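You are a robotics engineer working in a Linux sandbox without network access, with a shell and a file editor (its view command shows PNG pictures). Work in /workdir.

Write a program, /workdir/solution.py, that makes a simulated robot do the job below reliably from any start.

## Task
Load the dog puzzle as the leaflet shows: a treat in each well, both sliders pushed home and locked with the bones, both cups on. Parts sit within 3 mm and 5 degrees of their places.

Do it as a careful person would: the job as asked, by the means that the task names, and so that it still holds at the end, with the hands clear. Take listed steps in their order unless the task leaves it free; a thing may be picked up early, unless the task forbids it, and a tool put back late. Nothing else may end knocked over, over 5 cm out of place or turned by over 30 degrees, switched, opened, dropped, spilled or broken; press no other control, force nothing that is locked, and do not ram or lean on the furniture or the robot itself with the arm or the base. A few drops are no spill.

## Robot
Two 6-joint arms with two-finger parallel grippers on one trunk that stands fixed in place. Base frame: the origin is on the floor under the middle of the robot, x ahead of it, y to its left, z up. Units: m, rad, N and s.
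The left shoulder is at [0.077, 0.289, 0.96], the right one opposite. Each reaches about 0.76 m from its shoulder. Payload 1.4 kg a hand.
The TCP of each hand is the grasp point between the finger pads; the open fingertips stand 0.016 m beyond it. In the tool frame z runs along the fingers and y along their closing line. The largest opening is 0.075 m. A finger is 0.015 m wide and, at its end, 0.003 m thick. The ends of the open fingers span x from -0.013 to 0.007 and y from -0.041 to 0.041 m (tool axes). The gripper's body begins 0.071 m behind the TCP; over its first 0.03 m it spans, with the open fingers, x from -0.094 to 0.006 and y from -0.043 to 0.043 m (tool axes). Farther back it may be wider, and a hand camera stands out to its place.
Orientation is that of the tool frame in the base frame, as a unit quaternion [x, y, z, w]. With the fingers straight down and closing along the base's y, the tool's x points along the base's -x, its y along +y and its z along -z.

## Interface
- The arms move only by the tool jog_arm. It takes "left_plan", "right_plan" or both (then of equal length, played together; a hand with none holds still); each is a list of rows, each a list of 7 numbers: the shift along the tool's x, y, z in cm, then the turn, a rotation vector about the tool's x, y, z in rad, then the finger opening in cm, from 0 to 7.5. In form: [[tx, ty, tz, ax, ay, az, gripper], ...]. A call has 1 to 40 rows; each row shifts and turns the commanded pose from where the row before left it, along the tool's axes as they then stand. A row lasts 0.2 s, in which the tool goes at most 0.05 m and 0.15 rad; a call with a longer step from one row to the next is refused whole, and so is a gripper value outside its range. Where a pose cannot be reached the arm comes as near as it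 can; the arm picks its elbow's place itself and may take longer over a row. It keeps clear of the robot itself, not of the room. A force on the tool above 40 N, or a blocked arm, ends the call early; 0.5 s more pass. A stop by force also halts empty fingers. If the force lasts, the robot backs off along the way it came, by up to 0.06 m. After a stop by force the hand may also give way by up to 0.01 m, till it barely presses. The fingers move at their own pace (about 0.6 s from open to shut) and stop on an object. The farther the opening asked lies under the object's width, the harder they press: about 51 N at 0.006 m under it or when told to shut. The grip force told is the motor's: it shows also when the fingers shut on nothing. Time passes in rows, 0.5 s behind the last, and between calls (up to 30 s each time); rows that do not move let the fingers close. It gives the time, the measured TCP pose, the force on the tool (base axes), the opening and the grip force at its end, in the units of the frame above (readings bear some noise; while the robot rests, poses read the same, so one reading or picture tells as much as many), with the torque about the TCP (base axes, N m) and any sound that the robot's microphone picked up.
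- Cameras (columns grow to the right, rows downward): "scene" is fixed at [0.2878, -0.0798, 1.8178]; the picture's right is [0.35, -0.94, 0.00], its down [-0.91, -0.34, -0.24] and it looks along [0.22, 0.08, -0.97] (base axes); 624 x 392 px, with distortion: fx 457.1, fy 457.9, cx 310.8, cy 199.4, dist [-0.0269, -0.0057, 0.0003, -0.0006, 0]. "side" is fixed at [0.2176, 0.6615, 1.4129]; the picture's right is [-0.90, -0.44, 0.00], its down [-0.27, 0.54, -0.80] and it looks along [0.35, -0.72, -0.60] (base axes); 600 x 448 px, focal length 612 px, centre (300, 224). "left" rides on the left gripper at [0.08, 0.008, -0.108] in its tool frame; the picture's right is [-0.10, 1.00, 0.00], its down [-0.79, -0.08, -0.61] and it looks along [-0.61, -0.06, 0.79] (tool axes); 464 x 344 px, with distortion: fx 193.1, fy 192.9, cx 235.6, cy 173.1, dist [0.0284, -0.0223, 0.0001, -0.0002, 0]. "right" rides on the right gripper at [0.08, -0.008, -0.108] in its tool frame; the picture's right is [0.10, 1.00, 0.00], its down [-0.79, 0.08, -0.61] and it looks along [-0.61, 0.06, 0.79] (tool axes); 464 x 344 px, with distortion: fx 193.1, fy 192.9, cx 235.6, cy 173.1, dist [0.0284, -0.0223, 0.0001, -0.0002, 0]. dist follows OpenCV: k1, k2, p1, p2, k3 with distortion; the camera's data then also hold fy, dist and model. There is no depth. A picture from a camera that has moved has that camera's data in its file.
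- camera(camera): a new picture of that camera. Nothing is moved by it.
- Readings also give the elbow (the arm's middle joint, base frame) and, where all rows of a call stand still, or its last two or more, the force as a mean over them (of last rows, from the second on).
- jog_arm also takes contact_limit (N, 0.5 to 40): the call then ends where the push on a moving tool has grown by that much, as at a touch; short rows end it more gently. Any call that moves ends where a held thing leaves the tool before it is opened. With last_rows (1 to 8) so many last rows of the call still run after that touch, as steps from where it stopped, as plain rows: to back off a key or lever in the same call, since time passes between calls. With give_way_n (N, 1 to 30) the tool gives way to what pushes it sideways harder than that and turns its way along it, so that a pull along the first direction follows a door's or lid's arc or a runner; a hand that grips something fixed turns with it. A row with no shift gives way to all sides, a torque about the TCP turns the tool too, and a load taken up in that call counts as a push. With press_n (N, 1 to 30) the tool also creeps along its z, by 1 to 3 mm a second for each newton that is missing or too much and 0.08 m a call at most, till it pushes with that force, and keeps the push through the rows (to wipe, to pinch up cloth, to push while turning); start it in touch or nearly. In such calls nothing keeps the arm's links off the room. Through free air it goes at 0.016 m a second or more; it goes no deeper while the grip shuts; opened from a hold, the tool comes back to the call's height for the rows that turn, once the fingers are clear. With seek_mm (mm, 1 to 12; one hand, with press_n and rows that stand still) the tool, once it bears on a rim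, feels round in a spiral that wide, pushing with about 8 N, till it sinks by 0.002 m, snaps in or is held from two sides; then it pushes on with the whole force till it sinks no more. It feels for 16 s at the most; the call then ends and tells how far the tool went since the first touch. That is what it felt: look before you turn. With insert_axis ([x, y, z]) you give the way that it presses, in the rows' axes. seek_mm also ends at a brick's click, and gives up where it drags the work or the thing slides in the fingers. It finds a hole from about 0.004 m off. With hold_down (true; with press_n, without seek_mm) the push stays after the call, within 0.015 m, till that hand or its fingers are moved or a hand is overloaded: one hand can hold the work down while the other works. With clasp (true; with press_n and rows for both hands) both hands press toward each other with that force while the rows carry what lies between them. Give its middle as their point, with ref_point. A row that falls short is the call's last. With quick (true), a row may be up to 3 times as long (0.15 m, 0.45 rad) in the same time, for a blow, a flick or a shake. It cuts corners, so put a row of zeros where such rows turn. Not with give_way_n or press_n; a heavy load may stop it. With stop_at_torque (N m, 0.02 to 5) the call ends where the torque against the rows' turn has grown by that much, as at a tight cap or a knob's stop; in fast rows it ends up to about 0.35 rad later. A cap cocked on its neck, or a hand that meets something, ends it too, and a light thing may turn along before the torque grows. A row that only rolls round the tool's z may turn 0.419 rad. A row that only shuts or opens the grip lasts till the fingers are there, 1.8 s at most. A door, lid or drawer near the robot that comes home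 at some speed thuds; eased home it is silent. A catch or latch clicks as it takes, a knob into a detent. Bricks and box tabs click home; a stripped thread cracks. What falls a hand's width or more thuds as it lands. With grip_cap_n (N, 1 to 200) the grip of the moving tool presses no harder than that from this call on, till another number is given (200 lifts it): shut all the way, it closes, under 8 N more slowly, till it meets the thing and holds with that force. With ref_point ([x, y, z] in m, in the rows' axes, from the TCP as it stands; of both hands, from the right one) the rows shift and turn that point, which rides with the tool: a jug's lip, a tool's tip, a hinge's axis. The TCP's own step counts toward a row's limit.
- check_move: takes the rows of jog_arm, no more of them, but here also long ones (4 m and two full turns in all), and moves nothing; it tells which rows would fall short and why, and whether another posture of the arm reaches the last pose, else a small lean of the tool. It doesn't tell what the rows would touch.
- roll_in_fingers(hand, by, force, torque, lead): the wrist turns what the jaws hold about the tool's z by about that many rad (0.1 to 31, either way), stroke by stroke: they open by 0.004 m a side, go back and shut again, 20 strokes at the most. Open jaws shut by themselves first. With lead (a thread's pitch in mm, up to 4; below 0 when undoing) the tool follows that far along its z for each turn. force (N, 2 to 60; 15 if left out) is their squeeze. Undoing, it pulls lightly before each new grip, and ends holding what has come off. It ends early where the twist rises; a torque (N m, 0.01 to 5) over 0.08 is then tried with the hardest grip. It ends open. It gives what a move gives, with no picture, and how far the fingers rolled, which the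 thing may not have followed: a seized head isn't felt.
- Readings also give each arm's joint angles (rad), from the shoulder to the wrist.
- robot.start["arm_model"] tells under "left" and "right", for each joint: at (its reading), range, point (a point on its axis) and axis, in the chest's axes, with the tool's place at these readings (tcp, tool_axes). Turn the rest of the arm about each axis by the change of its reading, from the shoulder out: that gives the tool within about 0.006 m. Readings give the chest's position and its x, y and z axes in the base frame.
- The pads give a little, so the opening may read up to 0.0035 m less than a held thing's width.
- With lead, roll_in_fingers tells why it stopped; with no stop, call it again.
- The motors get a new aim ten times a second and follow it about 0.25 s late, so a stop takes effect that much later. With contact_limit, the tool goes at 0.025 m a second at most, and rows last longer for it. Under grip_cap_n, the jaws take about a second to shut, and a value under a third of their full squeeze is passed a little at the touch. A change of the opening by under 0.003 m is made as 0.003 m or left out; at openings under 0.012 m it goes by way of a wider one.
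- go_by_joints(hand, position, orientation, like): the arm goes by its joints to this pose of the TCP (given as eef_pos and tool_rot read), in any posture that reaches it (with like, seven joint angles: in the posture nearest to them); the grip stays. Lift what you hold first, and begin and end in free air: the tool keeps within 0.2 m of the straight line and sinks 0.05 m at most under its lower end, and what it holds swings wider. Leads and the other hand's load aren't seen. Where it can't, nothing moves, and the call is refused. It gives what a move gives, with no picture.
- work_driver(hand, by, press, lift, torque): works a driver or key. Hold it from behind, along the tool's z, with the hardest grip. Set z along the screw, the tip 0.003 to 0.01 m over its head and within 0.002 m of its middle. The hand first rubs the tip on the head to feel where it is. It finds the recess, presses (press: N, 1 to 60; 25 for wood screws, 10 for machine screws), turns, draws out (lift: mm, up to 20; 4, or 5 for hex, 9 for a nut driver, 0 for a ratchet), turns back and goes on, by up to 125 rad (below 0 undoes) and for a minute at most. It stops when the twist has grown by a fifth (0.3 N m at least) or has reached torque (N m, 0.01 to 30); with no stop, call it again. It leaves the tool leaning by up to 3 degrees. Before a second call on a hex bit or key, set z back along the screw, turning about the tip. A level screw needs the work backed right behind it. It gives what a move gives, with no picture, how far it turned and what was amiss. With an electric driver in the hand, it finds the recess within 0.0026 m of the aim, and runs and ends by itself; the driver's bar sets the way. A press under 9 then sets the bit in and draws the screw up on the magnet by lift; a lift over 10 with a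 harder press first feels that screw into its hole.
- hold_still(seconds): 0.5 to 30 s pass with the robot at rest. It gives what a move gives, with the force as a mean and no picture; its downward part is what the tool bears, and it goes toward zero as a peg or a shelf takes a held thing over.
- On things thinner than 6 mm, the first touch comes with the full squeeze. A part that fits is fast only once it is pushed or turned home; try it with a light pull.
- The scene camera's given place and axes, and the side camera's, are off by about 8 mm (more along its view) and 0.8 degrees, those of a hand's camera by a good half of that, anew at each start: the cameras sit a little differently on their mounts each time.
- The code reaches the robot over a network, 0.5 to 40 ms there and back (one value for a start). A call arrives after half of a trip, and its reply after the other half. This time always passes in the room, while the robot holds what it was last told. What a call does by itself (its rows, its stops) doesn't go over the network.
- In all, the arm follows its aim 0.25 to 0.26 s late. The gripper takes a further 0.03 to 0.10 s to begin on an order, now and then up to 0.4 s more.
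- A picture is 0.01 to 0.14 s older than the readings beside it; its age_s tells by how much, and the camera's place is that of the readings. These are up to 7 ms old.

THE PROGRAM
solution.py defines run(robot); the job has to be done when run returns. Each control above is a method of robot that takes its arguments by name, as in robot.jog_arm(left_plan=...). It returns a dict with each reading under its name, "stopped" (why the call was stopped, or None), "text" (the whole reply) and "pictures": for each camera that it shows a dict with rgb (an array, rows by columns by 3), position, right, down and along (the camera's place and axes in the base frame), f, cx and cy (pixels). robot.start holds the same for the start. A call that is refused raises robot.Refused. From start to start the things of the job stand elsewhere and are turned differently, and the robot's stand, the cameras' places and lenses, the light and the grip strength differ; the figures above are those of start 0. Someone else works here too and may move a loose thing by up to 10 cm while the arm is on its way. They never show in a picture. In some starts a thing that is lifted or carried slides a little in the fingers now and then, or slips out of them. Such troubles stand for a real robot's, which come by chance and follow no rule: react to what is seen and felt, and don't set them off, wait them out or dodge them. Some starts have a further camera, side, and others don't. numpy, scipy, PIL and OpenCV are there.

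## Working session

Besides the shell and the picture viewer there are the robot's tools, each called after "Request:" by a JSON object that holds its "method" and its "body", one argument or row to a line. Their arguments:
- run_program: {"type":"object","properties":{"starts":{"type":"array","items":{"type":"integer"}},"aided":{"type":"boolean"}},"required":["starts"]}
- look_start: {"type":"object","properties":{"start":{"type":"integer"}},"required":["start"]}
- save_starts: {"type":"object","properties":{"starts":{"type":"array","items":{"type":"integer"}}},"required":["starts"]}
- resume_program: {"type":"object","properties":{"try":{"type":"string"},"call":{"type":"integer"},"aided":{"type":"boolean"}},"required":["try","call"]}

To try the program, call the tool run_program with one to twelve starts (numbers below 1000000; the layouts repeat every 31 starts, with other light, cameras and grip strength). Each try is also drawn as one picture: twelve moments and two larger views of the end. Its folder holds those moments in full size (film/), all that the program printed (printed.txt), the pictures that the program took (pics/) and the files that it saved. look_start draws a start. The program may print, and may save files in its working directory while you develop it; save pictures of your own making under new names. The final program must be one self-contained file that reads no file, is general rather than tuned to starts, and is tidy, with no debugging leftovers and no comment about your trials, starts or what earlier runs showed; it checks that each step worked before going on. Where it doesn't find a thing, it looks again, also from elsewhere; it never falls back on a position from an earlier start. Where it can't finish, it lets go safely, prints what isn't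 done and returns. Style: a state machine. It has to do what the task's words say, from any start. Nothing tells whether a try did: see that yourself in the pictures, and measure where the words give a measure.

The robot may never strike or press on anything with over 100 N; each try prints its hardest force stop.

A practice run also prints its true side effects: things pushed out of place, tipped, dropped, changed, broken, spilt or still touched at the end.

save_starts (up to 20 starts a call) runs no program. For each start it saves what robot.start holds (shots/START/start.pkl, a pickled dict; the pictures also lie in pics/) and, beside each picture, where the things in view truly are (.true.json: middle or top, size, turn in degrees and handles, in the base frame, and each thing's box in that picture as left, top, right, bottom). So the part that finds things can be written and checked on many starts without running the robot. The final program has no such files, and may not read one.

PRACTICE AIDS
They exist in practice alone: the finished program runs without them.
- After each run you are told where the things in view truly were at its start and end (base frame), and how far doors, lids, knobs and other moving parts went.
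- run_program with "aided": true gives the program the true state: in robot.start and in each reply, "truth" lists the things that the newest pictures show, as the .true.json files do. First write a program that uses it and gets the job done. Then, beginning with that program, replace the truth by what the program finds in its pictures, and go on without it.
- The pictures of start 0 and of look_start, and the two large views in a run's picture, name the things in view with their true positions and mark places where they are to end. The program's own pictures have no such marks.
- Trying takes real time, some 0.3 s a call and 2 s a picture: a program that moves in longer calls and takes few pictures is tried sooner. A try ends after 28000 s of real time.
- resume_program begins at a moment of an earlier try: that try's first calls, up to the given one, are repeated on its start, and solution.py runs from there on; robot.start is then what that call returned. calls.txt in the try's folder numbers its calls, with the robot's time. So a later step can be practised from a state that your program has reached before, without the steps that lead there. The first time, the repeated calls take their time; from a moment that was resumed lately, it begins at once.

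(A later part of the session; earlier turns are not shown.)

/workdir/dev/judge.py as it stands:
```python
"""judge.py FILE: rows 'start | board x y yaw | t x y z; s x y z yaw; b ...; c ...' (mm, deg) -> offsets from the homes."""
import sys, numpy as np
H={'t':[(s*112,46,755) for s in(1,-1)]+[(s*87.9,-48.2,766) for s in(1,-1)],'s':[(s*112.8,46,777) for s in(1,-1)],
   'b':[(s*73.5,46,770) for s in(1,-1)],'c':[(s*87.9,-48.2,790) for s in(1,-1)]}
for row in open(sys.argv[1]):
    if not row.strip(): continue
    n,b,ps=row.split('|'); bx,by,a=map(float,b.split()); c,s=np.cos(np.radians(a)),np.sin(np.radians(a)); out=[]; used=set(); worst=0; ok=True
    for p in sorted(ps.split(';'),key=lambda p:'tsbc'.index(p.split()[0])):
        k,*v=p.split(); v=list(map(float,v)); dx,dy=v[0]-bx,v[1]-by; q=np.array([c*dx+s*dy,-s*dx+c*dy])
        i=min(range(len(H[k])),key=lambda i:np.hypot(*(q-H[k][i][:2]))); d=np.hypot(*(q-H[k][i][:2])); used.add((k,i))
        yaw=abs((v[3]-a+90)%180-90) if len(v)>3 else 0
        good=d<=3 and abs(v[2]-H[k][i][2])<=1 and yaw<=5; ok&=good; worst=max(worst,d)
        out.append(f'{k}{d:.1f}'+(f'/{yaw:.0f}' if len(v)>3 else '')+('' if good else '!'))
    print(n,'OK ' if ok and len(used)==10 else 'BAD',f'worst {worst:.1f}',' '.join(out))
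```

```bash
cd /workdir; cat > dev/end035.txt <<'EOF'
1025|481 286 -90|t 432 197 766;t 527 398 755;t 526 174 755;t 433 374 766;s 526 173 777 -90;c 434 374 790;b 528 359 770 -89;s 528 399 777 90;c 432 200 790;b 526 212 770 -91
1026|464 188 -86|t 502 303 755;t 423 97 766;t 411 272 766;t 518 81 755;s 519 78 777 -86;c 422 97 790;b 505 264 770 -86;s 502 303 777 94;c 410 271 790;b 515 118 770 94
1027|422 229 168|t 347 295 766;t 304 206 755;t 523 160 755;t 519 258 766;s 302 206 777 168;c 519 256 790;b 485 169 770 -12;s 524 161 777 -12;c 346 293 790;b 341 199 770 -12
1028|490 235 -90|t 442 323 766;t 442 147 766;t 535 123 755;t 537 347 755;s 537 122 777 -90;c 443 146 790;b 535 308 770 90;s 537 348 777 90;c 442 322 790;b 537 161 770 -90
1029|433 183 99|t 466 277 766;t 494 106 766;t 407 65 755;t 370 286 755;s 406 64 777 -81;c 496 105 790;b 400 104 770 -80;s 370 287 777 -81;c 467 277 790;b 375 249 770 100
1030|481 191 0|t 392 145 766;t 568 141 766;t 593 235 755;t 369 236 755;s 594 236 777 0;c 569 142 790;b 407 237 770 0;s 368 237 777 0;c 394 144 790;b 555 236 770 -2
1031|473 136 -88|t 516 250 755;t 429 48 766;t 524 27 755;t 423 223 766;s 524 25 777 -88;c 423 223 790;b 517 210 770 -88;s 517 251 777 92;c 429 46 790;b 522 64 770 92
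1038|470 83 -174|t 364 26 755;t 551 140 766;t 587 50 755;t 377 123 766;s 587 49 777 -174;c 325 238 762;b 401 30 770 6;s 362 26 777 6;c 378 122 790;b 547 45 770 7
1042|490 185 -90|t 443 97 766;t 442 273 766;t 538 72 755;t 537 298 755;s 538 73 777 -90;c 443 274 790;b 536 259 770 91;s 536 299 777 90;c 443 98 790;b 537 112 770 -90
1043|484 184 -77|t 417 259 766;t 457 87 766;t 505 304 755;t 555 86 755;s 555 85 777 -77;c 458 89 790;b 511 266 770 104;s 503 304 777 103;c 418 260 790;b 546 123 770 103
1045|385 187 154|t 329 270 766;t 464 96 755;s 264 197 777 -26;c 485 192 790;b 430 113 770 -25;s 466 96 777 -26;c 328 268 790;b 299 179 770 153
1054|526 186 -93|t 482 276 766;t 566 70 755;t 579 295 755;t 475 100 766;s 565 70 777 -93;c 483 277 790;b 575 256 770 87;s 578 296 777 87;c 474 101 790;b 568 109 770 87
EOF
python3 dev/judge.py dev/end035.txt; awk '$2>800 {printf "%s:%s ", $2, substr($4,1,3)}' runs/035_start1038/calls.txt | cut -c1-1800
```

```text
1025 OK  worst 2.1 t1.4 t0.0 t1.0 t0.2 s1.0/0 s1.0/0 b1.1/1 b1.1/1 c1.2 c2.1
1026 OK  worst 1.5 t0.1 t1.0 t1.3 t1.5 s1.4/0 s0.7/0 b0.6/0 b0.1/0 c0.1 c1.3
1027 OK  worst 2.1 t1.1 t1.7 t1.2 t1.0 s1.5/0 s1.3/0 b0.7/0 b0.5/0 c2.1 c1.4
1028 OK  worst 1.6 t0.2 t0.2 t1.0 t1.0 s1.0/0 s1.0/0 b1.1/0 b1.1/0 c1.6 c0.9
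1029 OK  worst 2.3 t0.9 t2.3 t1.9 t0.4 s0.9/0 s0.2/0 b1.2/1 b1.2/1 c2.1 c0.4
1030 OK  worst 2.5 t2.5 t2.0 t2.0 t1.0 s1.0/0 s0.2/0 b0.5/0 b1.1/2 c0.8 c1.5
1031 OK  worst 2.1 t1.0 t1.9 t1.7 t1.5 s1.1/0 s2.1/0 b1.2/0 b0.5/0 c1.5 c1.2
1038 BAD worst 127.6 t0.7 t1.4 t1.3 t1.4 s0.0/0 s0.8/0 b0.8/0 b0.9/1 c127.6! c0.5
1042 OK  worst 2.2 t1.2 t0.2 t2.2 t1.4 s2.2/0 s1.2/0 b0.5/1 b1.1/0 c1.6 c1.5
1043 OK  worst 1.9 t0.3 t0.5 t1.5 t1.3 s1.0/0 s0.5/0 b1.3/1 b0.7/0 c1.9 c1.4
1045 BAD worst 2.2 t2.2 t1.6 s2.0/0 s0.3/0 b1.0/1 b1.1/1 c0.2 c1.2
1054 OK  worst 1.9 t0.6 t1.7 t1.3 t1.9 s1.4/0 s0.3/0 b1.3/0 b1.2/0 c0.9 c0.8
800.8:jog 807.1:jog 807.1:cam 818.4:jog 819.9:hol 819.9:cam 823.2:jog 825.5:jog 825.5:cam 826.8:jog 827.5:jog 830.5:jog 830.5:cam 839.4:jog 840.8:jog 842.2:hol 842.2:cam 844.1:jog 848.5:jog 848.5:cam 853.2:jog 854.8:hol 854.8:cam 856.6:jog 861.0:jog 861.0:cam 865.8:jog 867.3:hol 867.3:cam 872.0:jog 872.0:cam 876.8:jog 878.3:hol 878.3:cam 883.0:jog 883.0:cam 887.8:jog 889.3:hol 889.3:cam 894.0:jog 894.0:cam 898.8:jog 900.3:hol 900.3:cam 905.0:jog 905.0:cam 909.8:jog 911.3:hol 911.3:cam 916.0:jog 916.0:cam 920.8:jog 922.3:hol 922.3:cam 926.9:jog 926.9:cam 931.7:jog 933.2:hol 933.2:cam 937.8:jog 937.8:cam 942.6:jog 944.1:hol 944.1:cam 948.7:jog 948.7:cam 953.5:jog 955.0:hol 955.0:cam 959.7:jog 959.7:cam 964.4:jog 965.9:hol 965.9:cam 970.6:jog 970.6:cam 975.4:jog 976.9:hol 976.9:cam 981.6:jog 981.6:cam 986.3:jog 987.8:hol 987.8:cam 992.5:jog 992.5:cam 997.3:jog 998.8:hol 998.8:cam 1002.2:jog 1002.2:cam 1004.5:jog 1004.5:cam 1006.5:jog 1008.5:jog 1013.8:jog 1015.5:jog 1015.5:cam 1018.3:jog 1018.4:cam 1018.7:cam 1026.6:jog 1026.6:cam 1029.4:jog 1031.1:jog 1032.0:jog 1034.3:jog 1038.5:jog 
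```

View /workdir/runs/035_start1038/film.png

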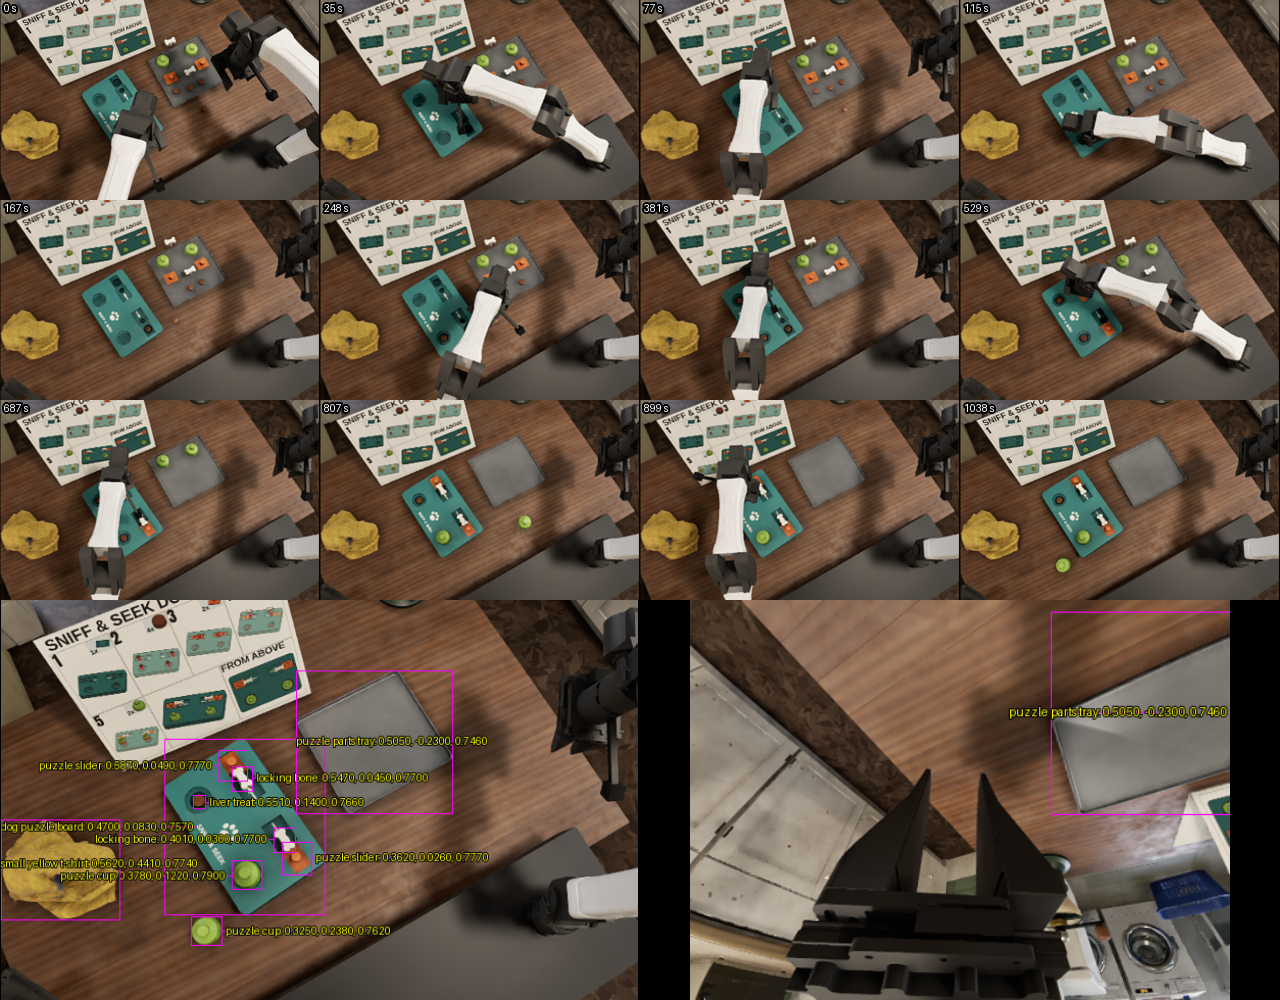

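```bash
cd /workdir; ls; wc -l src/*.py; ls runs | tail -15
```

```text
bak
build.sh
dev
pics
runs
shots
solution.py
src
start0
tab.py
v
   159 src/10_geometry.py
   272 src/20_shapes.py
   156 src/30_picture.py
   154 src/40_finders.py
   307 src/50_arm.py
   272 src/60_world.py
   281 src/70_plan.py
   554 src/80_job.py
  2155 total
032_start1023
033_start1023
034_start1023
035_start1025
035_start1026
035_start1027
035_start1028
035_start1029
035_start1030
035_start1031
035_start1038
035_start1042
035_start1043
035_start1045
035_start1054
```

```bash
cd /workdir; cat src/80_job.py
```

```text
# ---------------------------------------------------------------- the job

LOOSE_FIT = [5 * DEG] * 3 + [20 * MM] * 3
SCENE_ERROR = [0.9 * DEG] * 3 + [9 * MM, 9 * MM, 14 * MM]
PARKED = np.array([0.55, 0.0, 1.9, 1.1, 0.0, 0.0])
EMPTY = 8 * MM                  # fingers nearer than this hold nothing
MOST_VISITS = 16                # of one state, with no slot done in between


class State(Enum):
    SURVEY = auto()
    CALIBRATE = auto()
    CHOOSE = auto()
    SEARCH = auto()
    APPROACH = auto()
    GRASP = auto()
    LIFT = auto()
    CARRY = auto()
    SET_DOWN = auto()
    INSERT = auto()
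    RELEASE = auto()
    INSPECT = auto()
    PUSH = auto()
    CENTRE = auto()
    REVIEW = auto()
    RECOVER = auto()
    FINISH = auto()
    DONE = auto()


class Job:
    """The state machine. Each state has a method of its name, which gives the next state."""

    def __init__(self, robot):
        self.robot = robot
        self.troubles = (Trouble, robot.Refused, LinAlgError, QhullError)
        self.belief = Belief()
        self.world = World(self.belief)
        self.arms = [Arm(robot, side, self.belief) for side in ("left", "right")]
        self.arm = None             # the arm that is out over the table
        self.scene_camera = None
        self.calibrated = self.reviewed = self.giving_up = False
        self.searched = False       # whether the last search found nothing
        self.board_seen = False     # in the last picture by a hand
        self.plan = None
        self.held = None            # the pose of the held part in the tool's frame
        self.taken = None           # the same, as it was when the part was taken or had last slid
        self.slot = None            # the slot that is being worked on
        self.target = None          # where the held part goes: on the board if to a slot, else in the base frame
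        self.clues = []             # parts that went missing, where they were last
        self.visits = Counter()

    def run(self, state=State.SURVEY):
        while state is not State.DONE:
            self.visits[state] += 1
            if self.visits[state] > MOST_VISITS:
                state = State.FINISH
            try:
                state = getattr(self, state.name.lower())()
            except self.troubles as trouble:
                print(f"{state.name.lower()} ended early: {trouble}")
                state = State.RECOVER

    # ------------------------------------------------------------ moving

    def hanging(self):
        """Points of the hand and of what it holds, in the tool's frame."""
        return OPEN_HAND if self.held is None else np.vstack([OPEN_HAND, carry(self.held, self.plan.thing.kind.corners)])

    def over(self, goal, extra=0.0):
        """The pose above a goal at which the hand and its load clear everything."""
        return hoisted(self.arm, goal, self.hanging(), self.world.ceiling() + extra)

    def rise(self):
        arm = self.arm
        if carry(arm.pose(), self.hanging())[:, 2].min() < self.world.ceiling():
            arm.move(self.over(arm.pose(), 3 * MM))
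        if not arm.aim_known:
            arm.go_by_joints(arm.joints)

    def travel(self, goal, opening=None):
        self.rise()
        if opening is not None:
            self.arm.opening = opening
        self.arm.follow(high_road(self.arm, goal, self.hanging(), self.world.ceiling()))
        if self.arm.joints[2] < STRETCHED:
            self.arm.rest()

    def park(self):
        if self.arm is not None:
            self.travel(self.arm.pose(joints=PARKED * (-self.arm.mirror, 1, 1, 1, 1, 1)))
        self.arm = None

    def use(self, arm):
        if arm is not self.arm:
            self.park()
        self.arm = arm

    def steer(self, aim, tolerance):
        """Bring the tool to the pose that aim(picture) gives, with a new picture after each move."""
        for _ in range(3):
            goal = aim(self.look())
            if self.arm.is_at(goal, 1.2 * tolerance):
                return
            self.arm.settle(goal, tolerance)

    def begin_stroke(self, starts, ends, costs, press=0.0):
        """Set the shut fingertips at the start of the handiest of some strokes over the board.

        Gives that stroke's end, or None if the board was not where it should be.
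        """
        board = self.belief.board()
        costs = [costs + 2 * (arm is not self.arm)
                 + sum(stance_costs(self.world, arm, board @ tools, SHUT_HAND, self.slot) for tools in (starts, ends))
                 for arm in self.arms]
        if np.min(costs) > 3 * BLOCKED_COST:
            raise Trouble(f"no room for the fingers at the {self.slot.name}")
        index, *which = np.unravel_index(np.argmin(costs), np.shape(costs))
        start, end = starts[tuple(which)], ends[tuple(which)]
        self.use(self.arms[index])
        self.travel(self.over(board @ start), WIDE_OPEN)
        self.look()
        if not self.board_seen or apart(board, self.belief.board())[0] > 4 * MM:
            return None
        board = self.belief.board()
        self.arm.grip(0, 10)
        self.arm.move(board @ raised(start, 6 * MM))
        self.arm.move(board @ raised(start, -press), pace=0.004, free=False)
        return board @ end

    # ------------------------------------------------------------ looking

    def look(self):
        """A picture by the working hand. Where it shows the board, it puts the belief right."""
        arm, belief = self.arm, self.belief
        picture = arm.look()
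        others = self.world.blockers(picture)
        if self.held is not None:
            others += bodies(self.plan.thing.kind, inv(arm.lens()) @ self.held)

        def predict(state):
            return inv(arm.pose(state) @ arm.lens(state)) @ belief.board(state)

        seen = predict(belief.mean)
        fit = Fit(seen)
        if picture.shows(carry(seen, BOARD_EDGES[:, :3]), others).sum() > 150:
            fit = fit_board(picture, seen, (6, 4, 3, 2, 2), LOOSE_FIT, others)
            if fit.share < 0.7:
                wide = (18, 14, 10, 7, 5, 3, 2, 2)
                fit = max(fit, fit_board(picture, seen, wide, LOOSE_FIT, others),
                          search_board(picture, belief.board()[:2, 3], (0.3, 0.3), wide, LOOSE_FIT, others),
                          key=lambda fit: fit.agree)
        self.board_seen = fit.agree > 90 and fit.share > 0.55
        if self.board_seen:
            noise = inv(fit.information + np.eye(6)) + np.diag(np.square([0.04 * DEG] * 3 + [0.1 * MM] * 3))
            if not belief.update(predict, fit, noise, 40):
                belief.put_board(picture.camera @ fit.seen)
                belief.loosen(arm.index[WANDER], 0.004)
                belief.update(predict, fit, noise)
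        picture.camera, picture.board = arm.pose() @ arm.lens(), belief.board()
        return picture

    def look_at(self, place, distance, slant, earlier=()):
        """A picture of a place from above, or None where no hand gets there."""
        holding = self.held is not None
        found = viewpoint(self.world, [self.arm] if holding else self.arms, self.arm, place, distance, slant, earlier)
        if found is None:
            return None
        self.use(found[0])
        self.travel(found[1], None if holding else WIDE_OPEN)
        return self.look()

    def check_hold(self, picture):
        """See that the part is still in the fingers, and fit it anew, for it may have slid."""
        if self.arm.read("opening") < EMPTY:
            raise Trouble("the fingers are empty")
        lens, kind = self.arm.lens(), self.plan.thing.kind
        anchor, spins = inv(lens) @ shift(PAD), bool(kind.period)

        def fit_from(slip, *sigma):
            guess = anchor @ from_twist(slip) @ shift(-PAD) @ self.taken
            return fit_part(picture, kind, guess, (5, 3, 2, 2), np.repeat([DEG, MM], 3) * sigma, anchor)

        fit = fit_from(np.zeros(6), 0.3, 0.7, 0.3 + 3 * spins, 0.7, 0.5, 0.5)
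        if fit.merit < SURE:
            steps = [step for step in np.diag([0, 0.2, 0.2 * spins, 4 * MM, 0, 4 * MM]) if step.any()]
            slid = best_fit(fit_from(slip, 1, 4, 0.5 + 6 * spins, 2, 0.7, 1.5)
                            for slip in [np.zeros(6)] + [sign * step for sign in (1, -1, 2, -2) for step in steps])
            if slid.merit > fit.merit + 0.15 + 0.5 * apart(fit.seen, slid.seen)[1]:
                fit, self.taken = slid, lens @ slid.seen
        if fit.merit > LIKELY:
            self.held = between(self.taken, lens @ fit.seen, 0.4 if kind.part is TREAT else 1)

    # ------------------------------------------------------------ what is next

    def open_slots(self):
        """The slots that the leaflet's present step still lacks."""
        todo = [slot for slot in self.world.slots if not slot.done]
        return [slot for slot in todo if slot.kind is todo[0].kind]

    def berths(self, kind, aside=False):
        """Where a part may go next. Going by way of the table costs more each time."""
        world = self.world
        goals = [] if aside else righting_berths(world, kind) if kind in FALLEN else slot_berths(world, self.open_slots())
        return goals + spot_berths(world, self.arms, kind, goals, RELAY_COST * (1 + self.visits[State.SET_DOWN]))

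    # ------------------------------------------------------------ the states

    def survey(self):
        """With the hands out of the way, find the board, the tray and the parts in the scene camera's picture."""
        for arm in self.arms:
            if not self.calibrated or arm is self.arm:
                self.arm = arm
                self.park()
        world, picture = self.world, Picture(self.robot.camera(camera="scene")["pictures"]["scene"])
        if self.scene_camera is not None:
            picture.camera = self.scene_camera
        level = [0.2 * DEG, 0.2 * DEG, 5 * DEG, 20 * MM, 20 * MM, 0.2 * MM if self.scene_camera is not None else 10 * MM]
        fit = search_board(picture, REGION_MIDDLE, REGION_HALF, (6, 4, 3, 2), level)
        if fit.agree < 150:
            return State.SURVEY
        board = picture.camera @ fit.seen
        distance, angle = apart(board, self.belief.board())
        if not self.calibrated:
            self.belief.put_board(board)
            return State.CALIBRATE
        if self.scene_camera is None:
            board = self.belief.board()
            fit = fit_board(picture, fit.seen, (3, 2, 2), SCENE_ERROR, anchor=np.eye(4), prior=inv(picture.told) @ board)
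            picture.camera = self.scene_camera = board @ inv(fit.seen)
        elif distance > 4 * MM or angle > 2 * DEG:
            self.belief.put_board(board)
        world.map_table(picture)
        world.take_stock(picture)
        return State.CHOOSE

    def calibrate(self):
        """Each hand looks at the board from several sides, which shows how its readings are off."""
        stances = [(0, 15, 0, 0.15), (70, 5, 8, 0.11), (0, 30, -10, 0.10), (-70, 5, -8, 0.11), (0, 0, 10, 0.09)]
        for arm in reversed(self.arms):
            self.use(arm)
            for roll, tilt, sway, height in stances:
                middle = self.belief.board()[:3, 3]
                facing = about(2, arm.bearing(middle))
                matrix = facing @ about(1, -tilt * DEG) @ about(0, sway * DEG) @ about(2, roll * DEG) @ DOWNWARD
                views = [pose(matrix, middle + height * UP - 0.03 * matrix[:, 0] - back * facing[:, 0])
                         for back in np.arange(0, 0.5, 0.02)]
                view = next((view for view in views if arm.reaches(view, 0.2) and view[0, 3] < 0.55), None)
                if view is None:
                    continue
                self.travel(view, WIDE_OPEN)
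                fingers = fit_fingers(self.look(), inv(arm.lens()), arm.read("opening"))
                if fingers.share > 0.6:
                    self.belief.update(lambda state: inv(arm.lens(state)), fingers,
                                       np.diag(np.square([1, 1, 1, 1.5 * MM, 0.5 * MM, 1.5 * MM])), 40)
        self.calibrated = True
        return State.SURVEY

    def choose(self):
        """Take the next step of the leaflet, with the handiest part, arm and grasp."""
        world, slots = self.world, self.open_slots()
        if not slots:
            return State.FINISH if self.reviewed else State.REVIEW
        if self.giving_up:
            return State.FINISH
        things = [thing for thing in world.loose if thing.kind.part is slots[0].kind
                  and (thing.score >= CONFIRMED or all(gap_between(snag, thing.pose) > 0.025 for snag in world.snags))]
        for slot, thing in product(slots, things):
            part = inv(self.belief.board()) @ thing.pose
            if slot.part is None and thing.kind is slot.kind and gap_between(part, slot.entry) < 0.01 and slot.seats(part):
                slot.part = part
                world.loose.remove(thing)
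        self.slot = next((slot for slot in slots if slot.part is not None), None)
        if self.slot is not None:
            return State.INSPECT
        if not things:
            return State.SEARCH if self.arm is None else State.SURVEY
        things = [thing for thing in things if thing.kind in FALLEN][:1] or things
        berths = self.berths(things[0].kind)
        self.plan = best_plan(world, self.arms, things, berths)
        if self.plan.cost > BLOCKED_COST:
            self.plan = make_way(world, self.arms, self.plan, berths)
        return State.APPROACH if self.plan.cost < 4 * BLOCKED_COST else State.SEARCH

    def search(self):
        """Look for a missing part with the hands' cameras, from where it was last outwards."""
        world, part = self.world, self.open_slots()[0].kind
        lost = [thing.pose[:2, 3] for thing in self.clues[::-1] if thing.kind.part is part]
        clues = lost + [REGION_MIDDLE if world.tray is None else world.tray[:2, 3]]
        grid = list(product(np.arange(0.28, 0.75, 0.13), np.arange(-0.39, 0.45, 0.13)))

        def seen():
            return sum(thing.kind.part is part and thing.merit > 0 for thing in world.loose)

        known = seen()
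        for place in sorted(clues + grid, key=lambda place: norm(np.subtract(clues, place), axis=1).min()):
            place = np.r_[place, TABLE_Z]
            picture = None if map_value(world.clutter, place) > 0.06 else self.look_at(place, 0.14, 0)
            if picture is None:
                continue
            for on_board in (False, True):
                world.scan(picture, place[:2], 0.09, on_board)
            may_lie = self.searched or any(norm(place[:2] - clue) < 0.2 for clue in lost)
            regions = [(place[:2], STRONG)] * may_lie + [(clue, SURE) for clue in lost[:2]]
            for (middle, least), patch in product(regions, sorted(product((-0.06, 0, 0.06), repeat=2), key=norm)):
                if seen() <= known:
                    world.scan_fallen(picture, part, middle + patch, least)
            if seen() > known:
                self.clues, self.searched = [], False
                return State.CHOOSE
        first, self.searched = not self.searched, True
        return State.SURVEY if first else State.FINISH

    def approach(self):
        """Go over the part and see that it is where and how it was, and what stands round it."""
        world, plan = self.world, self.plan
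        self.use(plan.arm)
        expected = Thing(plan.thing.kind, plan.thing.pose)
        hover = self.over(expected.pose @ plan.grasp, 10 * MM)
        world.snags.append(hover)
        self.travel(hover, WIDE_OPEN)
        picture = self.look()
        same = [thing for thing in world.scan(picture, expected.pose[:2, 3], 0.08)
                if thing.kind is expected.kind and gap_between(thing.pose, expected.pose) < 0.03]
        if same:
            world.snags.pop()
        else:
            self.clues.append(expected)
            world.loose = [thing for thing in world.loose if thing is not plan.thing]
        if expected.kind in FALLEN or all(thing.merit < 0.4 for thing in same):
            world.scan_fallen(picture, expected.kind.part, expected.pose[:2, 3])
        if not same or any(thing not in world.loose for thing in same):
            return State.SURVEY
        self.plan = best_plan(world, self.arms, same, self.berths(expected.kind, plan.aside), 5)
        self.plan.aside = plan.aside
        distance, angle = apart(hover, self.over(self.plan.thing.pose @ self.plan.grasp, 10 * MM))
        if self.plan.cost > 4 * BLOCKED_COST:
            return State.CHOOSE
        return State.GRASP if self.plan.arm is self.arm and distance < 0.025 and angle < 25 * DEG else State.APPROACH

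    def grasp(self):
        arm, plan, thing = self.arm, self.plan, self.plan.thing
        hold, goal = HOLDS[thing.kind], thing.pose @ plan.grasp

        def aim(picture):
            if picture.camera[2, 3] < TABLE_Z + TRAY_RIM + 15 * MM:
                return goal         # too low to see over the tray's rim; the fingers' opening will tell
            if not self.world.confirm(picture, thing) or gap_between(goal, thing.pose @ plan.grasp) > 12 * MM:
                raise Trouble(f"the {thing.kind.name} is not between the fingers")
            return thing.pose @ plan.grasp

        self.world.snags.append(goal)
        arm.grip(plan.width + hold.loose)
        arm.lower(self.over(goal), goal)
        self.steer(aim, 1.5 * MM)
        arm.grip(0, hold.force)
        if not EMPTY < arm.read("opening") < plan.width + hold.spare:
            arm.grip(plan.width + hold.loose)
            raise Trouble(f"the fingers did not close on the {thing.kind.name}")
        self.world.snags.pop()
        self.world.loose.remove(thing)
        self.held = inv(arm.pose()) @ thing.pose
        self.held = self.taken = shift(0, -carry(self.held, carry(plan.grasp, PAD))[1], 0) @ self.held
        return State.LIFT

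    def lift(self):
        self.rise()
        self.check_hold(self.look())
        return State.CARRY

    def carry(self):
        """Bring the part over its slot, or over a free spot if it has to be taken anew."""
        world, arm, kind = self.world, self.arm, self.plan.thing.kind
        points, options = hand_points(self.plan.width + HOLDS[kind].release), []
        for berth in self.berths(kind, self.plan.aside):
            frames = berth.frames()
            costs = berth.costs + berth_costs(world, arm, berth, frames @ inv(self.held), points)
            options.append((costs.min(), berth.slot, frames[costs.argmin()]))
        cost, self.slot, frame = min(options, key=lambda option: option[0])
        if not np.isfinite(cost):
            self.slot, frame = None, world.standing(kind, self.plan.thing.pose)
        board, held = self.belief.board(), self.held
        self.travel(self.over(frame @ inv(held)))
        picture = self.look()
        self.check_hold(picture)
        if apart(held, self.held)[1] > 6 * DEG:
            return State.CARRY
        if self.slot is None:
            self.target = frame
            picture.blockers += bodies(kind, inv(arm.lens()) @ self.held)
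            crowded = any(gap_between(frame, thing.pose) < kind.radius + thing.kind.radius
                          for thing in world.scan(picture, frame[:2, 3], 0.06))
            return State.CARRY if crowded or apart(board, self.belief.board())[0] > 10 * MM else State.SET_DOWN
        self.target = inv(board) @ frame
        if not self.board_seen:
            self.look_at(board[:3, 3], 0.14, 0)
            return State.CARRY
        return State.CARRY if apart(frame, self.belief.board() @ self.target)[0] > 6 * MM else State.INSERT

    def set_down(self):
        goal = self.target @ inv(self.held)
        self.arm.lower(raised(goal, 8 * MM))
        self.arm.move(raised(goal, -3 * MM), pace=0.004, free=False)
        return State.RELEASE

    def insert(self):
        """Lower the part into its slot, and see that it went in."""
        arm, slot, tries = self.arm, self.slot, self.visits[State.INSERT] - 1

        def tool(part):
            return self.belief.board() @ part @ inv(self.held)

        def aim(picture):
            self.check_hold(picture)
            if not self.board_seen or norm(arm.miss(tool(steps[0]))) > 15 * MM:
                raise Trouble(f"the slot is not under the {slot.kind.name}")
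            return tool(steps[0])

        steps = [self.target]
        if slot.kind is not TREAT:
            closing = unit((self.target @ inv(self.held))[:3, 1] * (1, 1, 0))
            directions = [closing, -closing, np.cross(UP, closing), np.cross(closing, UP)]
            if slot.kind is SLIDER:
                directions = [unit(np.array([-0.45 * np.sign(slot.home[0, 3]), side, 0])) for side in (1, -1)]
            lean = 0 if slot.kind is BONE and not tries else LEAN
            ways = [way_in(slot, self.target, direction, lean) for direction in directions]
            costs = stance_costs(self.world, arm, tool(np.array(ways)[:, 2]), hand_points(arm.read("opening")))
            order = np.argsort(costs + 3 * (np.arange(len(ways)) > 1))
            steps = ways[order[tries % max(1, (costs < costs.min() + 10).sum())]]
        arm.lower(tool(steps[0]))
        self.steer(aim, (1.0 if slot.kind is TREAT else 1.3) * MM)
        if slot.kind is TREAT:
            return State.RELEASE
        for step in steps[1:]:
            arm.move(tool(step), pace=0.003, free=False)
        self.check_hold(self.look())
        if slot.misfit(inv(self.belief.board()) @ arm.pose() @ self.held, self.target[2, 3]) < 1.5:
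            return State.RELEASE
        self.plan.aside = tries % 3 == 2
        return State.LIFT

    def release(self):
        arm, thing = self.arm, self.plan.thing
        arm.grip(max(arm.read("opening"), self.plan.width) + HOLDS[thing.kind].release)
        thing.pose, self.held = arm.pose() @ self.held, None
        if self.slot is None:
            if thing.kind in FALLEN and tilt_of(thing.pose) > 30 * DEG:
                thing.kind, thing.pose = thing.kind.becomes, thing.pose @ thing.kind.own @ inv(thing.kind.becomes.own)
            thing.pose = self.world.standing(thing.kind, thing.pose)
            self.world.loose.append(thing)
        else:
            self.slot.part = self.slot.entry
        self.rise()
        return State.CHOOSE

    def inspect(self):
        """See how the part lies in its slot; where in doubt, from other sides too."""
        slot, sightings, eyes = self.slot, [], []
        while len(eyes) < 3:
            place = carry(self.belief.board() @ slot.part, 0.6 * slot.kind.height * UP)
            picture = self.look_at(place, 0.07, 0 if slot.kind is TREAT else 30 * DEG, eyes)
            if picture is None:
                break
            eyes.append(picture.camera[:3, 3])
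            merit, part = self.world.find_in_slot(picture, slot)
            if self.board_seen and merit > LIKELY:
                sightings.append((merit + 0.3 * slot.seats(part), part))
                if slot.seats(part) or len(sightings) > 1:
                    break
        if not sightings:
            self.clues.append(Thing(slot.kind, self.belief.board() @ slot.part))
            slot.part = None
            return State.SEARCH
        slot.part = max(sightings, key=lambda sighting: sighting[0])[1]
        if not slot.seats(slot.part):
            self.world.loose.append(Thing(slot.kind, self.belief.board() @ slot.part))
            slot.part = None
        elif slot.at_home(slot.part, self.visits[State.CENTRE]) or self.visits[State.CENTRE] > 10:
            slot.done = True
            self.visits.clear()
        else:
            return State.PUSH if slot.kind is SLIDER else State.CENTRE
        return State.CHOOSE

    def push(self):
        """Slide the slider home with the fingertips behind its knob, a little harder at each try."""
        slot, tools = self.slot, HOLDS[SLIDER].grasps
        way = unit((slot.home - slot.entry)[:3, 3])
        points = SHUT_HAND @ np.swapaxes(tools[..., :3, :3], -1, -2) + tools[..., None, :3, 3]
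        ahead = np.where(points[..., 2] < SLIDER.height + 2 * MM, points @ way, 0).max(-1)
        touching = pose(about(2, 0 * ahead), -(ahead[..., None] + KNOB_RADIUS) * way) @ tools
        start = flat(slot.part[0, 3], *slot.home[1:3, 3]) @ shift(-8 * MM * way)
        end = slot.home @ shift(min(1 + 4 * self.visits[State.PUSH], 16) * MM * way)
        goal = self.begin_stroke(start @ touching, end @ touching, (ahead / (8 * MM)) ** 2)
        if goal is not None:
            self.arm.move(goal, pace=0.006, free=False)
            self.arm.move(shift(-12 * MM * self.belief.board()[:3, :3] @ way) @ goal, free=False)
            self.rise()
            slot.part = slot.home
        return State.INSPECT

    def centre(self):
        """Draw a treat to the middle of its well with the fingertips on the rear of its top, where it does not tip."""
        slot = self.slot
        way = (slot.home - slot.part)[:3, 3] * (1, 1, 0)
        start = fingertips_at(slot.part[:3, 3] - 3 * MM * unit(way) + TREAT.height * UP)
        if self.begin_stroke(start, shift(way) @ start, 0, 4.5 * MM) is not None:
            trailing = min(0.8 + 0.5 * self.visits[State.CENTRE], 3.5) * MM
            self.arm.drag(self.belief.board()[:3, :3] @ (way + trailing * unit(way)))
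            self.rise()
        return State.INSPECT

    def review(self):
        """Have the parts that a passing hand could have moved inspected once more."""
        self.reviewed = True
        for slot in self.world.slots:
            slot.done = slot.kind in (TREAT, SLIDER)
        return State.CHOOSE

    def recover(self):
        if self.arm is None:
            return State.SURVEY
        if self.held is not None and self.arm.read("opening") > EMPTY:
            return State.LIFT
        if self.held is None:
            self.rise()
            return State.SURVEY
        self.clues.append(Thing(self.plan.thing.kind, self.arm.pose() @ self.held))
        self.held = None
        return State.SEARCH if self.plan.thing.kind.part is self.open_slots()[0].kind else State.RECOVER

    def finish(self):
        """Put down what is still held, take the hand away and tell how things stand."""
        first, self.giving_up = not self.giving_up, True
        if self.held is not None and first:
            self.plan.aside = True
            self.visits.clear()
            return State.LIFT
        with suppress(*self.troubles):
            if self.held is not None:
                self.target = self.world.standing(self.plan.thing.kind, self.arm.pose() @ self.held)
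                self.slot = None
                self.set_down()
                self.release()
            self.park()
        missing = [slot.name for slot in self.world.slots if not (slot.done and slot.at_home(slot.part))]
        print("Not done: " + ", ".join(missing) if missing else "The puzzle is loaded.")
        return State.DONE


def run(robot):
    Job(robot).run()
```

```bash
cd /workdir; cat runs/035_start1038/printed.txt | tail -20; ls runs/035_start1038; ls runs/035_start1038/pics | tail -50; tail -130 runs/035_start1038/calls.txt | cut -c1-160
```

```text
grasp ended early: the cup is not between the fingers
Not done: left cup
calls.txt
film
film.png
pics
printed.txt
solution.py
504_left.json
504_left.png
506_left.json
506_left.png
509_left.json
509_left.png
511_left.json
511_left.png
514_left.json
514_left.png
516_left.json
516_left.png
519_left.json
519_left.png
521_left.json
521_left.png
524_left.json
524_left.png
527_left.json
527_left.png
530_left.json
530_left.png
532_left.json
532_left.png
535_left.json
535_left.png
537_left.json
537_left.png
540_left.json
540_left.png
542_left.json
542_left.png
545_left.json
545_left.png
547_left.json
547_left.png
551_left.json
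551_left.png
553_left.json
553_left.png
555_left.json
555_left.png
560_left.json
560_left.png
562_left.json
562_left.png
563_left.json
563_left.png
565_left.json
565_left.png
387 754.6 s hold_still
388 754.6 s camera
389 757.7 s jog_arm
390 760.2 s jog_arm
391 760.2 s camera
392 761.6 s jog_arm
393 762.4 s jog_arm
394 765.1 s jog_arm
395 765.1 s camera
396 770.8 s jog_arm
397 770.8 s camera
398 774.5 s jog_arm
399 776.2 s jog_arm
400 777.1 s jog_arm
401 779.4 s jog_arm
402 785.3 s jog_arm
403 791.8 s jog_arm
404 793.3 s hold_still
405 793.3 s camera
406 795.9 s jog_arm
407 798.2 s jog_arm
408 798.2 s camera
409 800.8 s jog_arm
410 807.1 s jog_arm
411 807.1 s camera
412 818.4 s jog_arm
413 819.9 s hold_still
414 819.9 s camera
415 823.2 s jog_arm
416 825.5 s jog_arm
417 825.5 s camera
418 826.8 s jog_arm
419 827.5 s jog_arm
420 830.5 s jog_arm
421 830.5 s camera
422 839.4 s jog_arm
423 840.8 s jog_arm
424 842.2 s hold_still
425 842.2 s camera
426 844.1 s jog_arm
427 848.5 s jog_arm
428 848.5 s camera
429 853.2 s jog_arm
430 854.8 s hold_still
431 854.8 s camera
432 856.6 s jog_arm
433 861.0 s jog_arm
434 861.0 s camera
435 865.8 s jog_arm
436 867.3 s hold_still
437 867.3 s camera
438 872.0 s jog_arm
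439 872.0 s camera
440 876.8 s jog_arm
441 878.3 s hold_still
442 878.3 s camera
443 883.0 s jog_arm
444 883.0 s camera
445 887.8 s jog_arm
446 889.3 s hold_still
447 889.3 s camera
448 894.0 s jog_arm
449 894.0 s camera
450 898.8 s jog_arm
451 900.3 s hold_still
452 900.3 s camera
453 905.0 s jog_arm
454 905.0 s camera
455 909.8 s jog_arm
456 911.3 s hold_still
457 911.3 s camera
458 916.0 s jog_arm
459 916.0 s camera
460 920.8 s jog_arm
461 922.3 s hold_still
462 922.3 s camera
463 926.9 s jog_arm
464 926.9 s camera
465 931.7 s jog_arm
466 933.2 s hold_still
467 933.2 s camera
468 937.8 s jog_arm
469 937.8 s camera
470 942.6 s jog_arm
471 944.1 s hold_still
472 944.1 s camera
473 948.7 s jog_arm
474 948.7 s camera
475 953.5 s jog_arm
476 955.0 s hold_still
477 955.0 s camera
478 959.7 s jog_arm
479 959.7 s camera
480 964.4 s jog_arm
481 965.9 s hold_still
482 965.9 s camera
483 970.6 s jog_arm
484 970.6 s camera
485 975.4 s jog_arm
486 976.9 s hold_still
487 976.9 s camera
488 981.6 s jog_arm
489 981.6 s camera
490 986.3 s jog_arm
491 987.8 s hold_still
492 987.8 s camera
493 992.5 s jog_arm
494 992.5 s camera
495 997.3 s jog_arm
496 998.8 s hold_still
497 998.8 s camera
498 1002.2 s jog_arm
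499 1002.2 s camera
500 1004.5 s jog_arm
501 1004.5 s camera
502 1006.5 s jog_arm
503 1008.5 s jog_arm
504 1013.8 s jog_arm
505 1015.5 s jog_arm
506 1015.5 s camera
507 1018.3 s jog_arm
508 1018.4 s camera
509 1018.7 s camera
510 1026.6 s jog_arm
511 1026.6 s camera
512 1029.4 s jog_arm
513 1031.1 s jog_arm
514 1032.0 s jog_arm
515 1034.3 s jog_arm
516 1038.5 s jog_arm
```

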